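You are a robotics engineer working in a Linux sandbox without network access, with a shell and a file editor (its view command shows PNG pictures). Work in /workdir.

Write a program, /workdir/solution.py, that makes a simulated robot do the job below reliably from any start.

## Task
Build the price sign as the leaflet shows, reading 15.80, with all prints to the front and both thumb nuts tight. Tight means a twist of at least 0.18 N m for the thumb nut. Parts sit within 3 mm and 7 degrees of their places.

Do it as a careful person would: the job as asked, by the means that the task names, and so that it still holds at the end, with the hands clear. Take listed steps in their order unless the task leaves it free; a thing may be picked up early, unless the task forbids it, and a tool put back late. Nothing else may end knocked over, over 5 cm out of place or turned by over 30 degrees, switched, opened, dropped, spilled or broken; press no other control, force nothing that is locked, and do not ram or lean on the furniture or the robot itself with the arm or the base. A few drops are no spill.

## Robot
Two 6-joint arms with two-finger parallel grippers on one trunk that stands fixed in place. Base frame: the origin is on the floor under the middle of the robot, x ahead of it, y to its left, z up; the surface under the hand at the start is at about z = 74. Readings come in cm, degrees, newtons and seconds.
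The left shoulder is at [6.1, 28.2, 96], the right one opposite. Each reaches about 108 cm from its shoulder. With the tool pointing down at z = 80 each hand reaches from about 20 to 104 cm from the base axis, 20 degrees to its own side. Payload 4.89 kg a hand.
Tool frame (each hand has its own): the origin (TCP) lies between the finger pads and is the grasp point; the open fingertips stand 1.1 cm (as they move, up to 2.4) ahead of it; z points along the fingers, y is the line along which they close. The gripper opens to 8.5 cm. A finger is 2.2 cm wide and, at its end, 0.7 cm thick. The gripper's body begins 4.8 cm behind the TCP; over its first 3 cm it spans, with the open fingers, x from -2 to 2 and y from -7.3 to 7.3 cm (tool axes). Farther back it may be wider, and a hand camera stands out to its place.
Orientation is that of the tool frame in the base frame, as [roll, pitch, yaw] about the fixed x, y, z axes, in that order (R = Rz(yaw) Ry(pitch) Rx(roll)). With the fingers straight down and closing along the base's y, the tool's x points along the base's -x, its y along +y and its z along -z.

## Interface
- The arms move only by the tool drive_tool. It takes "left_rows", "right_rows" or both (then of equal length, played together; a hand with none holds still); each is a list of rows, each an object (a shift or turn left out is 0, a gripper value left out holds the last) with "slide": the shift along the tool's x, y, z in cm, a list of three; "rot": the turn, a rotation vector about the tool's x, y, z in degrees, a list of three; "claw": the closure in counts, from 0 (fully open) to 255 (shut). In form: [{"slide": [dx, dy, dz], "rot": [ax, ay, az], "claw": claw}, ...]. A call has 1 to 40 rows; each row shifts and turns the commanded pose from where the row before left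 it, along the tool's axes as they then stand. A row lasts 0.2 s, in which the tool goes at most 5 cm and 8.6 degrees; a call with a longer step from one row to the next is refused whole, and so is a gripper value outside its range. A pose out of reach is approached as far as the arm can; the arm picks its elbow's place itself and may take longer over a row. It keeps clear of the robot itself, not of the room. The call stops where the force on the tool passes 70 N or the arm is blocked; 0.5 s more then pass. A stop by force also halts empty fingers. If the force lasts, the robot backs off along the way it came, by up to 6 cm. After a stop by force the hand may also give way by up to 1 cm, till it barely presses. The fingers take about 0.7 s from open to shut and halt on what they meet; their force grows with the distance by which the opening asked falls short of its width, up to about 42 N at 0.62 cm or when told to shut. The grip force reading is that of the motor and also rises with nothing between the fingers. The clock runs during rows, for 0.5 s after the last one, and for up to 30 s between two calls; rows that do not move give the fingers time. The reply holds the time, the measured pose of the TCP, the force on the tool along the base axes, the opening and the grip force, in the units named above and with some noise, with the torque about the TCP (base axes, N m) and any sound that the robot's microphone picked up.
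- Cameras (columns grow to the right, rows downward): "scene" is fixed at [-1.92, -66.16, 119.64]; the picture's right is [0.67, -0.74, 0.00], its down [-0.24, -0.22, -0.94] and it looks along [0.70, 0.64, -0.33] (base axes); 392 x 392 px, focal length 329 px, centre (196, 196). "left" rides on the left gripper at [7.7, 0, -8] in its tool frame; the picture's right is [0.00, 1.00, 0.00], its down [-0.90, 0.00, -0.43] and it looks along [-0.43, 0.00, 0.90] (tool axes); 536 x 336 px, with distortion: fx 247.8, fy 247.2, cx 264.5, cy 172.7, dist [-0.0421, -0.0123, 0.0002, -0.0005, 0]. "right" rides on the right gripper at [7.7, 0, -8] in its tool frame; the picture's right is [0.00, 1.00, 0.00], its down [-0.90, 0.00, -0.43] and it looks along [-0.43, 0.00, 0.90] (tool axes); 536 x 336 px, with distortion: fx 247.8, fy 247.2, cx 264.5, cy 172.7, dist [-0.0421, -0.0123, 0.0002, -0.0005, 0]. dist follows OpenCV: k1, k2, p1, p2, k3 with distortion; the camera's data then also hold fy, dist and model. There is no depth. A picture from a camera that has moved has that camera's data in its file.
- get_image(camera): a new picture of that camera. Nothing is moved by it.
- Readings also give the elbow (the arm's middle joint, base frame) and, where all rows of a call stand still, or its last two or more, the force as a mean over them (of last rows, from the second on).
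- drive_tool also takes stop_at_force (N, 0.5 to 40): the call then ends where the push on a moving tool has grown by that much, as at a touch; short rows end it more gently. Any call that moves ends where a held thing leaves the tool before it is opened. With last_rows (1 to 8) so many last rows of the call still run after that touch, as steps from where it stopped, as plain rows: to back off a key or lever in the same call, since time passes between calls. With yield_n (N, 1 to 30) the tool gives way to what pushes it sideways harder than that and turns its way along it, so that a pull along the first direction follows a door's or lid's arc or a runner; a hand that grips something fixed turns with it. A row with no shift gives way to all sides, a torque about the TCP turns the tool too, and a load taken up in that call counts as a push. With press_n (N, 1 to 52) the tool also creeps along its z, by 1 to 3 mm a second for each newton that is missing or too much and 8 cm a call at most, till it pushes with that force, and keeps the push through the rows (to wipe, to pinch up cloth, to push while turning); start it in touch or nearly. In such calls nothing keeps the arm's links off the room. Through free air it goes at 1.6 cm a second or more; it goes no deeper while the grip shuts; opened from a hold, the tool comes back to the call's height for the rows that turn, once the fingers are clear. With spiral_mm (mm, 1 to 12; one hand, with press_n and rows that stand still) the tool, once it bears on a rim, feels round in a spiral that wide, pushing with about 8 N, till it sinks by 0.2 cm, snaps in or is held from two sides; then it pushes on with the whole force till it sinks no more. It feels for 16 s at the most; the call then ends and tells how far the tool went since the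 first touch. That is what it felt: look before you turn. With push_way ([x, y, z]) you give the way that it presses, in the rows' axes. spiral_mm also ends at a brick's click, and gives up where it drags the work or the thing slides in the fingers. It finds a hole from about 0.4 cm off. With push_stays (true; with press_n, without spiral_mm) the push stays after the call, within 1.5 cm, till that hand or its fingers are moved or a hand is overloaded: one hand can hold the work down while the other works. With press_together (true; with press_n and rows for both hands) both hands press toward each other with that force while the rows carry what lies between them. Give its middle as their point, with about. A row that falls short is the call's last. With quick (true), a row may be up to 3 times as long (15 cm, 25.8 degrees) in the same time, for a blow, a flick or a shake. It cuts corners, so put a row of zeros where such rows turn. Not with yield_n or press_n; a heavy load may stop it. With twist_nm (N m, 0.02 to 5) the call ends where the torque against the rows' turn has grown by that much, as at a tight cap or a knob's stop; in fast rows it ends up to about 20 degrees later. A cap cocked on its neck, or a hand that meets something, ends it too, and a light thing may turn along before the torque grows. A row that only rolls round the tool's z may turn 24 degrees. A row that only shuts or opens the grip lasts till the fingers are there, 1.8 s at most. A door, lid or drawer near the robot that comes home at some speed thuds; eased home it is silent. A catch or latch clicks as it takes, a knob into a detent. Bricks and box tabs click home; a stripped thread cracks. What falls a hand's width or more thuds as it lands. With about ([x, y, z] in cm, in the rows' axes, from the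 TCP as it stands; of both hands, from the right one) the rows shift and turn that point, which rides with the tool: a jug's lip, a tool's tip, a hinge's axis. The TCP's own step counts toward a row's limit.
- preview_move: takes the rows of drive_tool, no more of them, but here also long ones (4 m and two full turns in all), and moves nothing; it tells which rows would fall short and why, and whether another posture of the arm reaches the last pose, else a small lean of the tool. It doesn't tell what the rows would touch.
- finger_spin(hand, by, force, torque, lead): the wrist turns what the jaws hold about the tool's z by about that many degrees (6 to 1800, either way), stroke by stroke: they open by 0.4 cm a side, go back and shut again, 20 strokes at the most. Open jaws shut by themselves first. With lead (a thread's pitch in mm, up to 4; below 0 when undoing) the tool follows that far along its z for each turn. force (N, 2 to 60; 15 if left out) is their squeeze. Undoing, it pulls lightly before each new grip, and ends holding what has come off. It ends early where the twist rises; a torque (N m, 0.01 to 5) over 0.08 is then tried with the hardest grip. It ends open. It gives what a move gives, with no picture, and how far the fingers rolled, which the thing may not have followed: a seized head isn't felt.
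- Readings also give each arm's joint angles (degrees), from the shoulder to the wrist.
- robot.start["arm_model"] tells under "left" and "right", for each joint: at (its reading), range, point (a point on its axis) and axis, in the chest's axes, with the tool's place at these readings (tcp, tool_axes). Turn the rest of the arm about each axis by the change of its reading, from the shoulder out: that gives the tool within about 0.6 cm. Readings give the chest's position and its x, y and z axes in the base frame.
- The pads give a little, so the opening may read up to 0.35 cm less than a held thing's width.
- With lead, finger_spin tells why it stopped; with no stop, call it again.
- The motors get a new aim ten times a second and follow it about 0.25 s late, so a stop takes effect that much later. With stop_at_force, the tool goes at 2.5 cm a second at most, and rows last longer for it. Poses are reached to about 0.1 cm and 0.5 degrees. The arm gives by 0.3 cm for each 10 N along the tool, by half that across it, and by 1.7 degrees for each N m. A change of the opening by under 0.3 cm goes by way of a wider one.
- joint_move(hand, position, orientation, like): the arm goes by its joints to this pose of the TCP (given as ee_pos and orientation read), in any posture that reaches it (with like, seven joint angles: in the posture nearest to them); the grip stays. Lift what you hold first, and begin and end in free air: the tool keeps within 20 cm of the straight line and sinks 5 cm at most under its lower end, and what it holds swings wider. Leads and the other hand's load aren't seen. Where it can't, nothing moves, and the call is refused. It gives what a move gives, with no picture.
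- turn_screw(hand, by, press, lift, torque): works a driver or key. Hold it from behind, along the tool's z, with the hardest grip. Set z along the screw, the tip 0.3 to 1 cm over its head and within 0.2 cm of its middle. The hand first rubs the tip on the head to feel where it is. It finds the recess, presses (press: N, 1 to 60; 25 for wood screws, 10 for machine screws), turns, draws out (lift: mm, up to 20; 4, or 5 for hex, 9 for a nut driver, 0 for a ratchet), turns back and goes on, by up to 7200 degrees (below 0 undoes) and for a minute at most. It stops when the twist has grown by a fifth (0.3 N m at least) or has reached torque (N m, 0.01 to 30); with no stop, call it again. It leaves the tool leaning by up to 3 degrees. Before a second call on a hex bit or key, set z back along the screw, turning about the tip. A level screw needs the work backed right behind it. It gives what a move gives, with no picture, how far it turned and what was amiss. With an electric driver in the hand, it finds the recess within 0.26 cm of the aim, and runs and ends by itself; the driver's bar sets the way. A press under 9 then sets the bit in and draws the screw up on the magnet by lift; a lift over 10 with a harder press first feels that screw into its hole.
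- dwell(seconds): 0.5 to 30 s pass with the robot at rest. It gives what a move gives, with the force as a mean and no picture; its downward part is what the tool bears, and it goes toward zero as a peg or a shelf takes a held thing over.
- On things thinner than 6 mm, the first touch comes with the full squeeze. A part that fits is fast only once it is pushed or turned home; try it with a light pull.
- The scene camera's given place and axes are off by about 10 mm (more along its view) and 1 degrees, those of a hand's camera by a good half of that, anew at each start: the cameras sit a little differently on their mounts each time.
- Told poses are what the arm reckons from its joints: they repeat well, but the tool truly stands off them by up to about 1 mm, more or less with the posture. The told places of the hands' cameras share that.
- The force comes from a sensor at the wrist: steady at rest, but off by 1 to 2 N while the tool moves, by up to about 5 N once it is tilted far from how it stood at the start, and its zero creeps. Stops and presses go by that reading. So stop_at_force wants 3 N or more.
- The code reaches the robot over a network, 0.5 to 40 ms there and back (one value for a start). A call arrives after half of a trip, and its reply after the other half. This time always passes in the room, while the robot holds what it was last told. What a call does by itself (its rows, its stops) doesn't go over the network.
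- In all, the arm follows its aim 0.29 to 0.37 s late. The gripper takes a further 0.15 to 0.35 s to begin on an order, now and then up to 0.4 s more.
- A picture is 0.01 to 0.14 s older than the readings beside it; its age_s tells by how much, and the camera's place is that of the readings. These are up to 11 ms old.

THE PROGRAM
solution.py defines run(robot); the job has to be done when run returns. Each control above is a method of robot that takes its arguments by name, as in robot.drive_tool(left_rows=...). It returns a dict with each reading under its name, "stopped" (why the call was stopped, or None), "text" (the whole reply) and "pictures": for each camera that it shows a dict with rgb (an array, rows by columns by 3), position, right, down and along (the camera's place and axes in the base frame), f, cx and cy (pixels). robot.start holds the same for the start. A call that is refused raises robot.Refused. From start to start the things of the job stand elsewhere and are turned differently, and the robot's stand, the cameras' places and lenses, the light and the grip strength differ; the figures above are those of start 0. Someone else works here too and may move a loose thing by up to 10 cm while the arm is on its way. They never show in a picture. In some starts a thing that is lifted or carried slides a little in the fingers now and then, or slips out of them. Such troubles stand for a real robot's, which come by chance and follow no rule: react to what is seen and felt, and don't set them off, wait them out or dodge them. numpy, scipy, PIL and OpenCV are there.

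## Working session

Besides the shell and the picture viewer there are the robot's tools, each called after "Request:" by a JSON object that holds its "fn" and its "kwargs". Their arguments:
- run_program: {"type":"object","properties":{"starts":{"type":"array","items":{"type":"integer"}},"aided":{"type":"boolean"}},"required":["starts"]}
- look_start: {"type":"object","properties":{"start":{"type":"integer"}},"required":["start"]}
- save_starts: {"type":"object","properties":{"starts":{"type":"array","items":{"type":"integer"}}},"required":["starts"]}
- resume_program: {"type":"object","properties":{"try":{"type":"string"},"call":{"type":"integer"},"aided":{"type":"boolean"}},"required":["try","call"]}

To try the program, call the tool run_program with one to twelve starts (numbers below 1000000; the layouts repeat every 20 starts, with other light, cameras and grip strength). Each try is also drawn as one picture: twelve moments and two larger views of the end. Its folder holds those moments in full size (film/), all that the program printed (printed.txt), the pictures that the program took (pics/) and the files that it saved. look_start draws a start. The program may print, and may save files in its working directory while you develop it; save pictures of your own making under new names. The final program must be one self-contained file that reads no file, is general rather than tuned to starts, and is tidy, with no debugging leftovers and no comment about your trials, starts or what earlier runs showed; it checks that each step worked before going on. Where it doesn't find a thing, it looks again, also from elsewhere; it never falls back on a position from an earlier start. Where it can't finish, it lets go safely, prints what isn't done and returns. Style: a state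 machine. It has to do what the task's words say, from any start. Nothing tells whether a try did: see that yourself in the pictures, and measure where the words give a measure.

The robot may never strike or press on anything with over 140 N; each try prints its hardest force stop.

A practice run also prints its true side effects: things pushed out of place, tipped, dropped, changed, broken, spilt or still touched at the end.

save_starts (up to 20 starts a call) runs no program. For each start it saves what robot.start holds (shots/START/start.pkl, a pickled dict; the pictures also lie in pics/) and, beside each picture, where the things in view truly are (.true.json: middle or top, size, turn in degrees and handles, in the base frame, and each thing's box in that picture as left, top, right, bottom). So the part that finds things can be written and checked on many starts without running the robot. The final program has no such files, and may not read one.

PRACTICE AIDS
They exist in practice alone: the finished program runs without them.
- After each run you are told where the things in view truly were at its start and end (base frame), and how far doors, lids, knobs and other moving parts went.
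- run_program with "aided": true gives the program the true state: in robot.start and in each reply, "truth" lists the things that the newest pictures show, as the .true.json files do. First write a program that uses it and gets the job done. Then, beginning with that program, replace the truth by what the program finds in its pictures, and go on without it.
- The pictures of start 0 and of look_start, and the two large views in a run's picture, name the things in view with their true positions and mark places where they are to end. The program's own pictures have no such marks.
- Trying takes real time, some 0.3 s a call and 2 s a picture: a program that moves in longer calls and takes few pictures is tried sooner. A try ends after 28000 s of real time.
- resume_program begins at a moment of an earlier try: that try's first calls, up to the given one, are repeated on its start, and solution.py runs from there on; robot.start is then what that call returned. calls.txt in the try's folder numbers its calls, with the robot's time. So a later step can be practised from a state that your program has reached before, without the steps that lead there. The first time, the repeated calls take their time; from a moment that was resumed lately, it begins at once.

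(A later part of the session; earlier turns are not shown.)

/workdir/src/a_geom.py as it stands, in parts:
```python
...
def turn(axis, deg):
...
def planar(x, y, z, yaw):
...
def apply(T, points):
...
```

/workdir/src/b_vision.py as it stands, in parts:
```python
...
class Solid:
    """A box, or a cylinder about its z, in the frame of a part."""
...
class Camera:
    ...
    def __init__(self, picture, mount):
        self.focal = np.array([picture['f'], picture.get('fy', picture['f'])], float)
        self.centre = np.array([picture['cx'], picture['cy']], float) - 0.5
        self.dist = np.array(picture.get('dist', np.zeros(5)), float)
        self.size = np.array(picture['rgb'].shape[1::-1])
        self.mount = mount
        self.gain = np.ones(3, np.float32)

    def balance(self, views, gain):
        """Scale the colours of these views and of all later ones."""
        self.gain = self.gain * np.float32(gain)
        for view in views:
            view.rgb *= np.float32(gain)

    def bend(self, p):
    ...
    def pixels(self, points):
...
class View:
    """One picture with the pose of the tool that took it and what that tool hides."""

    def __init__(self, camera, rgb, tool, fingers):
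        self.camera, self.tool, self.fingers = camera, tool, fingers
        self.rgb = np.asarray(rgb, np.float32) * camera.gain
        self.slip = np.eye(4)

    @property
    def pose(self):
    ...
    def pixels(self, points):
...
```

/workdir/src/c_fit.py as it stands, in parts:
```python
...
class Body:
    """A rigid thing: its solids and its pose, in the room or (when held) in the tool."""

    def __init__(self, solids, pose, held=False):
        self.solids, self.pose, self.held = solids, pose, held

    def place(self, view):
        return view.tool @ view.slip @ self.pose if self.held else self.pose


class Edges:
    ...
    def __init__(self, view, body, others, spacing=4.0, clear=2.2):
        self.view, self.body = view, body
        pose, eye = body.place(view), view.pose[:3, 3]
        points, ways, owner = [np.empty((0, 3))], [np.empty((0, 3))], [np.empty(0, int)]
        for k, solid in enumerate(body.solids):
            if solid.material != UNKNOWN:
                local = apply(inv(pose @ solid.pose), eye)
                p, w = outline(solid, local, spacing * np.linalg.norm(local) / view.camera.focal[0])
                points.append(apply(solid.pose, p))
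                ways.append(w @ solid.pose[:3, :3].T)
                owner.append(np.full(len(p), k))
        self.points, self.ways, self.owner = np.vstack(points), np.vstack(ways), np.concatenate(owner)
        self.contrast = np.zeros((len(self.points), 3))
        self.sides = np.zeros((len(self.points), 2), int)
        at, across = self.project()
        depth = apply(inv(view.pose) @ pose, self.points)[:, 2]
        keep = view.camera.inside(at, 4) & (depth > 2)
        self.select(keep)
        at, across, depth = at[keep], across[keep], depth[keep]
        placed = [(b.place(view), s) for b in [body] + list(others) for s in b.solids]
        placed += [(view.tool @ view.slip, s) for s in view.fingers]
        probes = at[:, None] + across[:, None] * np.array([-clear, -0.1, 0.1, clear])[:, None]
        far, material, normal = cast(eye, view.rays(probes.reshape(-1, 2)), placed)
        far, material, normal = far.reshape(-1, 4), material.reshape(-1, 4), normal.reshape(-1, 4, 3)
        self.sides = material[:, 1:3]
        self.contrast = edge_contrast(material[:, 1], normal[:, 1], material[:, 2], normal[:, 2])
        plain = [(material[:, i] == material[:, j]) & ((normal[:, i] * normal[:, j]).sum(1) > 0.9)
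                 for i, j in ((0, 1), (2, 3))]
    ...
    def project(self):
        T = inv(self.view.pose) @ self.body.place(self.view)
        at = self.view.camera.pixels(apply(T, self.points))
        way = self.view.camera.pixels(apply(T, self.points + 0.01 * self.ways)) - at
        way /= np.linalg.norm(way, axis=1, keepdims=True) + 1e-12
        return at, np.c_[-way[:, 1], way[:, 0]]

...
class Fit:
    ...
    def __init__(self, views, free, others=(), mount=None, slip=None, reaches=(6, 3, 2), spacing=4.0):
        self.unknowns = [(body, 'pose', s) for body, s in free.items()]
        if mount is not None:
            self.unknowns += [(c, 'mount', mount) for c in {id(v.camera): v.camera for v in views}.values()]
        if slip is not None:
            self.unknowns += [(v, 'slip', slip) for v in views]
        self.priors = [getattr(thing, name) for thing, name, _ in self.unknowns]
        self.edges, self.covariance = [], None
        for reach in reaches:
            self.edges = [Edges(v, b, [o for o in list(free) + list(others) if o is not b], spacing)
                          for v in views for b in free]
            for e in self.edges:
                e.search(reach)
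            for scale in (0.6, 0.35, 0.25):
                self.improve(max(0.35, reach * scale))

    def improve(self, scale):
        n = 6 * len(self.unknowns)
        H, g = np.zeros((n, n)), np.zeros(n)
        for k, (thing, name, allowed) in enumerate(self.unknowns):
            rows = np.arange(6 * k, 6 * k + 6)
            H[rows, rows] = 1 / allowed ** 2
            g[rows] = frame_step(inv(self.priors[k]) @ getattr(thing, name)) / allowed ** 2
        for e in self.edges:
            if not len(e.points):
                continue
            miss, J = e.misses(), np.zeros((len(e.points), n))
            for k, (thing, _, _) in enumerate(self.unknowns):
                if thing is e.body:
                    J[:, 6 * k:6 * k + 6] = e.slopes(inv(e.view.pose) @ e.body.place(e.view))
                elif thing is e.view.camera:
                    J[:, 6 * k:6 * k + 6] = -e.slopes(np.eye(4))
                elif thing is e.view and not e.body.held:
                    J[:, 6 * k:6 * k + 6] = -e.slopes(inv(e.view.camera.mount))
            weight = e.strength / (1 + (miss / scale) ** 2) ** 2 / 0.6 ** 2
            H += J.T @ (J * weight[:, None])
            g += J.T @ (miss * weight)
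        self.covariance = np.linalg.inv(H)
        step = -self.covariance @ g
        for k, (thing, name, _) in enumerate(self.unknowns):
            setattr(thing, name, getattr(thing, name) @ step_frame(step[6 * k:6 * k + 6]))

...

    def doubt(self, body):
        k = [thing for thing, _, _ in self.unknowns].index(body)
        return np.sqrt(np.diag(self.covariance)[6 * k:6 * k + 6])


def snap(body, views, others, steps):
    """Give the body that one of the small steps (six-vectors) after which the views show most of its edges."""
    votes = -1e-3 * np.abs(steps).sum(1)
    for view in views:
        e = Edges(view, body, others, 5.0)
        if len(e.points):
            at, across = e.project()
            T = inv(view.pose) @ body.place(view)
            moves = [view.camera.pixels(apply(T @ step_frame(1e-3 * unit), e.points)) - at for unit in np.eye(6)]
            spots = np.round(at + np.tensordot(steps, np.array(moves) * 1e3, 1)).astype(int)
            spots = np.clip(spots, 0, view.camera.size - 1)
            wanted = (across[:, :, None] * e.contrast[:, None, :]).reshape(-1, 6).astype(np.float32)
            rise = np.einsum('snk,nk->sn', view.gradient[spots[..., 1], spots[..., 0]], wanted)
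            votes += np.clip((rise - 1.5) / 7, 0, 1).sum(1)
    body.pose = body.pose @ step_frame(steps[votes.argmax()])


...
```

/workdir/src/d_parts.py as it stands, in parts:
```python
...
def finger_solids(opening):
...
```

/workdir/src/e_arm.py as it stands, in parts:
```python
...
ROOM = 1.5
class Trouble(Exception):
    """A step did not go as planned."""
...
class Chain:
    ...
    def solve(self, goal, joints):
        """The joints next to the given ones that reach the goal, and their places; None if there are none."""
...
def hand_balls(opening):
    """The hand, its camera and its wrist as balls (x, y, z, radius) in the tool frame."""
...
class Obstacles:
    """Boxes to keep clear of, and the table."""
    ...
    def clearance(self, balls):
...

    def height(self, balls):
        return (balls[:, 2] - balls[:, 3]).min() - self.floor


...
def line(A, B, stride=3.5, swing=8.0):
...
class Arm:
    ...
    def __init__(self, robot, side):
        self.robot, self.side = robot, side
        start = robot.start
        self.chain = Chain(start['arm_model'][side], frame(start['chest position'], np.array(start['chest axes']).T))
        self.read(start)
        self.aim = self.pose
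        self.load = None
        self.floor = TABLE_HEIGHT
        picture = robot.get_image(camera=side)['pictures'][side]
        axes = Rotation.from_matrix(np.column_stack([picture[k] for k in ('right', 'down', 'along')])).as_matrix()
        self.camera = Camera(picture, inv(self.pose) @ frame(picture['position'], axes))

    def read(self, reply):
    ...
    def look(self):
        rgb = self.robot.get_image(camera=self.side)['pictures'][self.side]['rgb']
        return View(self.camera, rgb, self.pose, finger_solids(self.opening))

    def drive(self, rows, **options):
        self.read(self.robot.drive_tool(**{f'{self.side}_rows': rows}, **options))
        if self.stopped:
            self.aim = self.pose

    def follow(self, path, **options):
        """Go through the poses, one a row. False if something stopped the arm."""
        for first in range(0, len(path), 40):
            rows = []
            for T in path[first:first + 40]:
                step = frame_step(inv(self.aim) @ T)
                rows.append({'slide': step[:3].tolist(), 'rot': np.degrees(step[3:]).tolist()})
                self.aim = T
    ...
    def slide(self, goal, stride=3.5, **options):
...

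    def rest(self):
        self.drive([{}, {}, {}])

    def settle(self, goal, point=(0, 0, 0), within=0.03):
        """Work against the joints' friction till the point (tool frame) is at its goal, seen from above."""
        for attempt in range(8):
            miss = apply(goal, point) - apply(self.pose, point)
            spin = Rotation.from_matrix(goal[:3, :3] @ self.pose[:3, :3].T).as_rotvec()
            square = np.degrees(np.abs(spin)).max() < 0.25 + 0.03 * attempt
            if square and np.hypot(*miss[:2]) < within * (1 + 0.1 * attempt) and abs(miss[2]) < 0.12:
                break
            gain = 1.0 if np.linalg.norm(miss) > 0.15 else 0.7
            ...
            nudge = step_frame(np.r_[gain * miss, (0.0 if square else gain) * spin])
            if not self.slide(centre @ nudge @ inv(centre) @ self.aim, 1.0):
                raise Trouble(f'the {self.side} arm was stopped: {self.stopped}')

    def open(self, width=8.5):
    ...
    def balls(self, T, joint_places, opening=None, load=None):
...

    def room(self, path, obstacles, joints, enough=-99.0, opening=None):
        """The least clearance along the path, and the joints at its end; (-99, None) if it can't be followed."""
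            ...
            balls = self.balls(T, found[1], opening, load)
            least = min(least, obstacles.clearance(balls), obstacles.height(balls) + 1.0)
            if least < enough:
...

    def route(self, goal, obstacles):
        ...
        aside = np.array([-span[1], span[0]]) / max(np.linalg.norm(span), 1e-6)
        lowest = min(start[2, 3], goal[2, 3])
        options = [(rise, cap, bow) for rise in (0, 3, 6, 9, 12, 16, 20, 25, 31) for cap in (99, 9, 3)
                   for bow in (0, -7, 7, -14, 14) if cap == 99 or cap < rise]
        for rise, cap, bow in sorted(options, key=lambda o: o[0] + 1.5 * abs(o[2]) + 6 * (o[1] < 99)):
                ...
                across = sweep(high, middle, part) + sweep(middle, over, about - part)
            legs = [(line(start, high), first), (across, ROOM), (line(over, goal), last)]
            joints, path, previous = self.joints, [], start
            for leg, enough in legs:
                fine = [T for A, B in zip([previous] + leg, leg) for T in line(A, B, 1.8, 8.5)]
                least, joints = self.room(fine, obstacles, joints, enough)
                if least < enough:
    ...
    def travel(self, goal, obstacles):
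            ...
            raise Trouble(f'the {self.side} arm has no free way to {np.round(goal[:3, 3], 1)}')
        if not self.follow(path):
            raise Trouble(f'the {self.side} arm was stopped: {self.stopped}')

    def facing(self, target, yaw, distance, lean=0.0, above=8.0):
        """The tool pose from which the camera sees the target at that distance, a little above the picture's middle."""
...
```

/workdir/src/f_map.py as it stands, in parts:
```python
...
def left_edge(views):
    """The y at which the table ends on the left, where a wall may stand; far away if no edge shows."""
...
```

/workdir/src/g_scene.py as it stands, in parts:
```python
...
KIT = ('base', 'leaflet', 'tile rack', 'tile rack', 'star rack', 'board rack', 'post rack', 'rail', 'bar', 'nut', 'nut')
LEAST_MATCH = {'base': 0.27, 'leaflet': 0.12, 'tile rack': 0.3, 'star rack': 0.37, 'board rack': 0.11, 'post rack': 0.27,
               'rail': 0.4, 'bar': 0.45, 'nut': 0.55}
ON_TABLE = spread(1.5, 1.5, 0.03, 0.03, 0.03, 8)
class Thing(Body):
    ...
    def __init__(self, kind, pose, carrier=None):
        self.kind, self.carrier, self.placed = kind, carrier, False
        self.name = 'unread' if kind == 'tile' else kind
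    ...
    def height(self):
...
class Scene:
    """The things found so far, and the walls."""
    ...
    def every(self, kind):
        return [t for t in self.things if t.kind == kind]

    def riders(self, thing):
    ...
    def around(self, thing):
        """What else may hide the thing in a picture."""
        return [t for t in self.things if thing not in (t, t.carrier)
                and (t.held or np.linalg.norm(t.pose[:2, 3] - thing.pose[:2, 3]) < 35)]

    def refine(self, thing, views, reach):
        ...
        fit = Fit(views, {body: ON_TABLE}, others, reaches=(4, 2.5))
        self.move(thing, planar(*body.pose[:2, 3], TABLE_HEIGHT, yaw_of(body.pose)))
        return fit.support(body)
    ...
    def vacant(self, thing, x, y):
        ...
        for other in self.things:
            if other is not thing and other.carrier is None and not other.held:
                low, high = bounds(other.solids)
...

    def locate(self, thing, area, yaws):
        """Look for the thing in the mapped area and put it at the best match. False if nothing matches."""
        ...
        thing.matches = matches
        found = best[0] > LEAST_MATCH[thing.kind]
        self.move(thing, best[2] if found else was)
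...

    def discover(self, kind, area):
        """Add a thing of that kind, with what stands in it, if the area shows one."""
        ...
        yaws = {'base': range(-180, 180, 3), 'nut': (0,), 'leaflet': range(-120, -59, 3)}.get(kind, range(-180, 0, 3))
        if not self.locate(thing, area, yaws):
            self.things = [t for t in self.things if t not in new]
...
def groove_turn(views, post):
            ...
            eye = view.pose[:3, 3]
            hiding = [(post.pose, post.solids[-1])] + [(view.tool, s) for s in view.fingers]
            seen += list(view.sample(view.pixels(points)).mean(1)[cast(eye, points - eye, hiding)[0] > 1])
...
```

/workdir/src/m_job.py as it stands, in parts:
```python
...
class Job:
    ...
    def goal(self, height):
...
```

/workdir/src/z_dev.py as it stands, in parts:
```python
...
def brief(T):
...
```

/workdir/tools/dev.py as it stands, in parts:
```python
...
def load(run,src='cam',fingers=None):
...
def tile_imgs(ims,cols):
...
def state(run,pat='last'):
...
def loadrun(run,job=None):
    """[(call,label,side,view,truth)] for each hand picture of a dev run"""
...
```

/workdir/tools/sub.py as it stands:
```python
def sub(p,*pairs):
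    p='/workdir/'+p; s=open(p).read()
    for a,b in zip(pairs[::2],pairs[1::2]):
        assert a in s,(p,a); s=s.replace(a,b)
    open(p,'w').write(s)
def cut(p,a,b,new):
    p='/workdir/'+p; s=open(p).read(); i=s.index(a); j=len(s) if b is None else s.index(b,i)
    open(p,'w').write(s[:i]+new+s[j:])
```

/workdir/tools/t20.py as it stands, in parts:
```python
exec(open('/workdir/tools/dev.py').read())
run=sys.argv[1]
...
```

```bash
cd /workdir; cp -r src /workdir/v/src_ctx3
python - <<'EOF'
exec(open('/workdir/tools/sub.py').read())
sub('src/c_fit.py',
'''    """A rigid thing: its solids and its pose, in the room or (when held) in the tool."""

    def __init__(self, solids, pose, held=False):
        self.solids, self.pose, self.held = solids, pose, held

    def place(self, view):
        return view.tool @ view.slip @ self.pose if self.held else self.pose
''','''    """A rigid thing: its solids and its pose."""

    def __init__(self, solids, pose):
        self.solids, self.pose = solids, pose
''',
'pose, eye = body.place(view), view.pose[:3, 3]','pose, eye = body.pose, view.pose[:3, 3]',
'(b.place(view), s)','(b.pose, s)',
'self.body.place(self.view)','self.body.pose',
'e.body.place(e.view)','e.body.pose',
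'body.place(e.view)','body.pose',
'body.place(view)','body.pose',
'elif thing is e.view and not e.body.held:','elif thing is e.view:',
'view.fingers','view.masks')
cut('src/c_fit.py','\n    def doubt(self, body):','\n\ndef snap','')
sub('src/c_fit.py','self.edges, self.covariance = [], None','self.edges = []','''        self.covariance = np.linalg.inv(H)
        step = -self.covariance @ g
''','''        step = -np.linalg.solve(H, g)
''')
sub('src/b_vision.py','def __init__(self, camera, rgb, tool, fingers):\n        self.camera, self.tool, self.fingers = camera, tool, fingers','def __init__(self, camera, rgb, tool, masks):\n        self.camera, self.tool, self.masks = camera, tool, masks',
'"""One picture with the pose of the tool that took it and what that tool hides."""','"""One picture, the pose of the tool that took it, and the solids (tool frame) that hide part of it."""',
'''        self.gain = np.ones(3, np.float32)

    def balance(self, views, gain):
        """Scale the colours of these views and of all later ones."""
        self.gain = self.gain * np.float32(gain)
        for view in views:
            view.rgb *= np.float32(gain)
''','''        self.gain, self.balanced = np.ones(3, np.float32), False

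    def balance(self, views, gain):
        """Scale the colours of these views and of all later ones."""
        self.gain, self.balanced = np.float32(gain), True
        for view in views:
            view.rgb *= self.gain
''')
sub('src/f_map.py','view.fingers','view.masks')
sub('src/g_scene.py','view.fingers','view.masks',
'''        return [t for t in self.things if thing not in (t, t.carrier)
                and (t.held or np.linalg.norm(t.pose[:2, 3] - thing.pose[:2, 3]) < 35)]''',
'''        return [t for t in self.things
                if thing not in (t, t.carrier) and np.linalg.norm(t.pose[:2, 3] - thing.pose[:2, 3]) < 35]''',
'if other is not thing and other.carrier is None and not other.held:','if other is not thing and other.carrier is None:',
'''LEAST_MATCH = {'base': 0.27, 'leaflet': 0.12, 'tile rack': 0.3, 'star rack': 0.37, 'board rack': 0.11, 'post rack': 0.27,
               'rail': 0.4, 'bar': 0.45, 'nut': 0.55}''',
'''LEAST_MATCH = {'base': 0.27, 'leaflet': 0.14, 'tile rack': 0.45, 'star rack': 0.48, 'board rack': 0.27,
               'post rack': 0.28, 'rail': 0.5, 'bar': 0.52, 'nut': 0.68}''',
'''    def locate(self, thing, area, yaws):''','''    def locate(self, thing, area, yaws, strictness=1.0):''',
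'found = best[0] > LEAST_MATCH[thing.kind]','found = best[0] > strictness * LEAST_MATCH[thing.kind]',
'def discover(self, kind, area):','def discover(self, kind, area, strictness=1.0):',
'if not self.locate(thing, area, yaws):','if not self.locate(thing, area, yaws, strictness):',
"self.kind, self.carrier, self.placed = kind, carrier, False","self.kind, self.carrier, self.placed, self.home = kind, carrier, False, None")
sub('src/e_arm.py',
'''        self.load = None
        self.floor = TABLE_HEIGHT
''','''        self.load, self.held_width = None, 0.0
''',
'''        return View(self.camera, rgb, self.pose, finger_solids(self.opening))
''','''        masks = finger_solids(self.opening)
        if self.load is not None:
            masks += [Solid('unknown', self.load.pose @ s.pose, s.half + 0.1, s.is_round) for s in self.load.solids]
        return View(self.camera, rgb, self.pose, masks)
''',
'''        if self.stopped:
            self.aim = self.pose

    def follow''','''        if self.stopped:
            self.aim = self.pose
        if self.lost_load:
            raise Trouble('the part slipped out of the fingers')

    @property
    def lost_load(self):
        return self.load is not None and self.opening < self.held_width / 2

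    def follow''',
'''    def height(self, balls):
        return (balls[:, 2] - balls[:, 3]).min() - self.floor
''','''    def height(self, balls, cruise):
        return (balls[:, 2] - balls[:, 3]).min() - max(self.floor, TABLE_HEIGHT + cruise)
''',
'def room(self, path, obstacles, joints, enough=-99.0, opening=None):','def room(self, path, obstacles, joints, enough=-99.0, opening=None, cruise=0.0):',
'obstacles.height(balls) + 1.0)','obstacles.height(balls, cruise) + 1.0)',
'''            legs = [(line(start, high), first), (across, ROOM), (line(over, goal), last)]''',
'''            legs = [(line(start, high), first, 0), (across, ROOM, cruise), (line(over, goal), last, 0)]''',
'for leg, enough in legs:','for leg, enough, height in legs:',
'least, joints = self.room(fine, obstacles, joints, enough)','least, joints = self.room(fine, obstacles, joints, enough, cruise=height)',
'''        lowest = min(start[2, 3], goal[2, 3])
''','''        lowest = min(start[2, 3], goal[2, 3])
        cruise = 0 if np.linalg.norm(span) < 2 else 9 if self.load is None else 3.5
''',
'''        if not self.follow(path):
            raise Trouble(f'the {self.side} arm was stopped: {self.stopped}')

    def facing''','''        self.insist(self.follow(path))

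    def insist(self, arrived):
        if not arrived:
            raise Trouble(f'the {self.side} arm was stopped: {self.stopped}')

    def facing''',
'''            if not self.slide(centre @ nudge @ inv(centre) @ self.aim, 1.0):
                raise Trouble(f'the {self.side} arm was stopped: {self.stopped}')
''','''            self.insist(self.slide(centre @ nudge @ inv(centre) @ self.aim, 1.0))
''',
'''    def rest(self):
        self.drive([{}, {}, {}])
''','''    def weigh(self):
        """The load on the tool at rest, in newtons."""
        self.drive([{}, {}, {}])
        return -self.force[2]
''')
sub('tools/dev.py','e.body.place(e.view)','e.body.pose',' and not e.body.held','')
EOF
cat > tools/t21.py <<'EOF'
exec(open('/workdir/tools/dev.py').read())
for run in sys.argv[1:]:
    job=state(run); part=job.part; arm=job.arm; print(run,part.name,brief(part.pose),'leaflet',brief(job.scene.every('leaflet')[0].pose))
    ob=Obstacles(job.scene.every('leaflet'),74)
    for w in (2.4,1.4,1.0):
        for flip in (0,180):
            T=part.pose@planar(0,0,HANDLING[part.kind].grip,flip)@DOWN
            b=hand_balls(HANDLING[part.kind].width+w); B=np.c_[apply(T,b[:,:3]),b[:,3]]
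            c=[ob.clearance(B[k:k+1]) for k in range(len(B))]; k=np.argmin(c)
            print(w,flip,round(min(c),2),b[k])
EOF
python tools/t21.py 020_start11 020_start12
```

```text
020_start11 rail [ 79.99   0.31  74.     0.     0.   -90.99] leaflet [ 86.34 -14.76  74.     0.     0.   -78.75]Traceback (most recent call last):
  File "/workdir/tools/t21.py", line 4, in <module>
    ob=Obstacles(job.scene.every('leaflet'),74)
  File "/workdir/src/e_arm.py", line 84, in __init__
    boxes = [(b.pose @ b.solids[0].pose, *bounds([s.moved(inv(b.solids[0].pose)) for s in b.solids])) for b in bodies]
                                                  ~~~~~~~^^^^^^^^^^^^^^^^^^^^^^^
  File "/workdir/src/b_vision.py", line 24, in moved
    return Solid(MATERIALS[self.material], T @ self.pose, self.half, self.is_round)
                 ~~~~~~~~~^^^^^^^^^^^^^^^
IndexError: list index out of range
```

```bash
cd /workdir; cat > tools/t21.py <<'EOF'
exec(open('/workdir/tools/dev.py').read())
def fullviews(run):
    job=state(run); V=loadrun(run,job)
    for v in V: v.rgb=cv2.imread(v.file)[...,::-1]*v.camera.gain
    return job,V
for run in sys.argv[1:]:
    job,V=fullviews(run); V=[v for v in V if v.label.startswith('survey')][:6]
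    S=Scene(); S.left_edge=left_edge(V)
    for k in('base','leaflet'): S.discover(k,S.map(V))
    part=job.part; arm=job.arm; print(run,part.name,brief(part.pose),'leaflet',brief(S.every('leaflet')[0].pose))
    ob=Obstacles(S.every('leaflet'),74)
    for w in (2.4,1.4,1.0):
        for flip in (0,180):
            T=part.pose@planar(0,0,HANDLING[part.kind].grip,flip)@DOWN
            b=hand_balls(HANDLING[part.kind].width+w); B=np.c_[apply(T,b[:,:3]),b[:,3]]
            c=[ob.clearance(B[k:k+1]) for k in range(len(B))]; k=np.argmin(c)
            print(w,flip,round(min(c),2),b[k])
EOF
python tools/t21.py 020_start11 020_start12
```

```text
020_start11 rail [ 79.99   0.31  74.     0.     0.   -90.99] leaflet [ 87.71 -13.48  74.     0.     0.   -78.35]
2.4 0 0.96 [ 0.     5.2   -3.712  1.6  ]
2.4 180 0.96 [ 0.    -5.2   -3.712  1.6  ]
1.4 0 1.34 [ 0.     4.7   -3.574  1.6  ]
1.4 180 1.34 [ 0.    -4.7   -3.574  1.6  ]
1.0 0 1.49 [ 0.     4.5   -3.532  1.6  ]
1.0 180 1.49 [ 0.    -4.5   -3.532  1.6  ]
020_start12 bar [ 79.49   0.32  74.     0.     0.   -84.84] leaflet [ 83.02  -1.37  74.     0.     0.   -89.96]
2.4 0 -0.0 [ 0.     4.9   -3.623  1.6  ]
2.4 180 -0.0 [ 0.    -4.9   -3.623  1.6  ]
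1.4 0 0.39 [ 0.     4.4   -3.513  1.6  ]
1.4 180 0.39 [ 0.    -4.4   -3.513  1.6  ]
1.0 0 0.55 [ 0.     4.2   -3.481  1.6  ]
1.0 180 0.55 [ 0.    -4.2   -3.481  1.6  ]
```

```bash
cd /workdir; cat > tools/t22.py <<'EOF'
exec(open('/workdir/tools/dev.py').read())
def fullviews(run):
    job=state(run); V=loadrun(run,job)
    for v in V: v.rgb=cv2.imread(v.file)[...,::-1]*v.camera.gain
    return job,V
ims=[]
for run in sys.argv[1:]:
    job,V=fullviews(run); V=[v for v in V if v.label.startswith('survey')][:6]
    S=Scene(); S.left_edge=left_edge(V)
    for k in('base','leaflet'): S.discover(k,S.map(V))
    L=S.every('leaflet')[0]; print(run,brief(L.pose),[(round(m[0],2),round(m[1],2),round(m[3],2),brief(m[2])[[0,1,5]]) for m in L.matches])
    v=V[5]; im=np.clip(v.rgb[...,::-1],0,255).astype(np.uint8).copy()
    P=apply(L.pose@turn('x',-27),[(-21,0,0),(21,0,0),(21,0,29.7),(-21,0,29.7),(-21,0,0)])
    P=np.vstack([np.linspace(a,b,30) for a,b in zip(P,P[1:])])
    for p in v.pixels(P): cv2.circle(im,tuple(np.round(p).astype(int)),1,(255,0,255),-1)
    cv2.putText(im,run,(3,14),0,.5,(0,255,0)); ims.append(im)
cv2.imwrite('/workdir/v/leaf.png',tile_imgs(ims,3))
EOF
python tools/t22.py 020_start{8,9,10,11,12,13,21,25,26}
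```

```text
020_start8 [ 84.64  -9.64  74.     0.     0.   -95.4 ] [(np.float64(0.45), 0.53, 0.6, array([ 84.64,  -9.64, -95.4 ])), (np.float64(0.17), 0.5, 0.09, array([ 84.87,  -7.3 , -95.41])), (np.float64(0.13), 0.47, 0.02, array([ 85.11,  -4.73, -95.41]))]
020_start9 [ 86.69  -0.73  74.     0.     0.   -92.36] [(np.float64(0.17), 0.47, 0.11, array([ 86.79,   1.57, -92.37])), (np.float64(0.13), 0.46, 0.03, array([ 86.98,   5.94, -92.33])), (np.float64(0.49), 0.46, 0.83, array([ 86.69,  -0.73, -92.36]))]
020_start10 [ 87.02   1.31  74.     0.     0.   -87.63] [(np.float64(0.43), 0.49, 0.62, array([ 87.02,   1.31, -87.63])), (np.float64(0.18), 0.46, 0.14, array([ 86.96,   3.58, -87.53])), (np.float64(0.14), 0.44, 0.07, array([ 86.69,   9.83, -87.62]))]
020_start11 [ 87.71 -13.48  74.     0.     0.   -78.35] [(np.float64(0.49), 0.5, 0.71, array([ 87.71, -13.48, -78.35])), (np.float64(0.15), 0.46, 0.08, array([ 87.25, -11.15, -78.33])), (np.float64(0.15), 0.42, 0.11, array([ 86.06,  -5.45, -78.17]))]
020_start12 [ 83.02  -1.37  74.     0.     0.   -89.96] [(np.float64(0.42), 0.44, 0.71, array([ 83.02,  -1.37, -89.96])), (np.float64(0.14), 0.41, 0.08, array([ 83.02,   0.96, -89.96])), (np.float64(0.12), 0.39, 0.05, array([ 83.02,   6.41, -89.99]))]
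020_start13 [ 86.61  -2.56  74.     0.     0.   -90.26] [(np.float64(0.38), 0.47, 0.56, array([ 86.61,  -2.56, -90.26])), (np.float64(0.16), 0.47, 0.1, array([ 86.66,  -0.49, -90.27])), (np.float64(0.14), 0.44, 0.06, array([ 86.75,   5.27, -90.36]))]
020_start21 [ 86.72  -0.93  74.     0.     0.   -86.99] [(np.float64(0.57), 0.54, 0.8, array([ 86.72,  -0.93, -86.99])), (np.float64(0.17), 0.51, 0.09, array([ 86.62,   1.36, -86.96])), (np.float64(0.15), 0.49, 0.06, array([ 86.42,   5.34, -86.89]))]
020_start25 [ 88.02  -1.27  74.     0.     0.   -89.92] [(np.float64(0.17), 0.49, 0.1, array([107.97, -31.96, -87.86])), (np.float64(0.12), 0.48, 0.0, array([108.47, -32.65, -87.75])), (np.float64(0.45), 0.48, 0.69, array([ 88.02,  -1.27, -89.92]))]
020_start26 [ 82.96   3.54  74.     0.     0.   -89.97] [(np.float64(0.45), 0.5, 0.64, array([ 82.96,   3.54, -89.97])), (np.float64(0.17), 0.49, 0.09, array([ 82.97,   5.84, -90.  ])), (np.float64(0.14), 0.47, 0.04, array([ 82.97,   9.81, -90.05]))]
```

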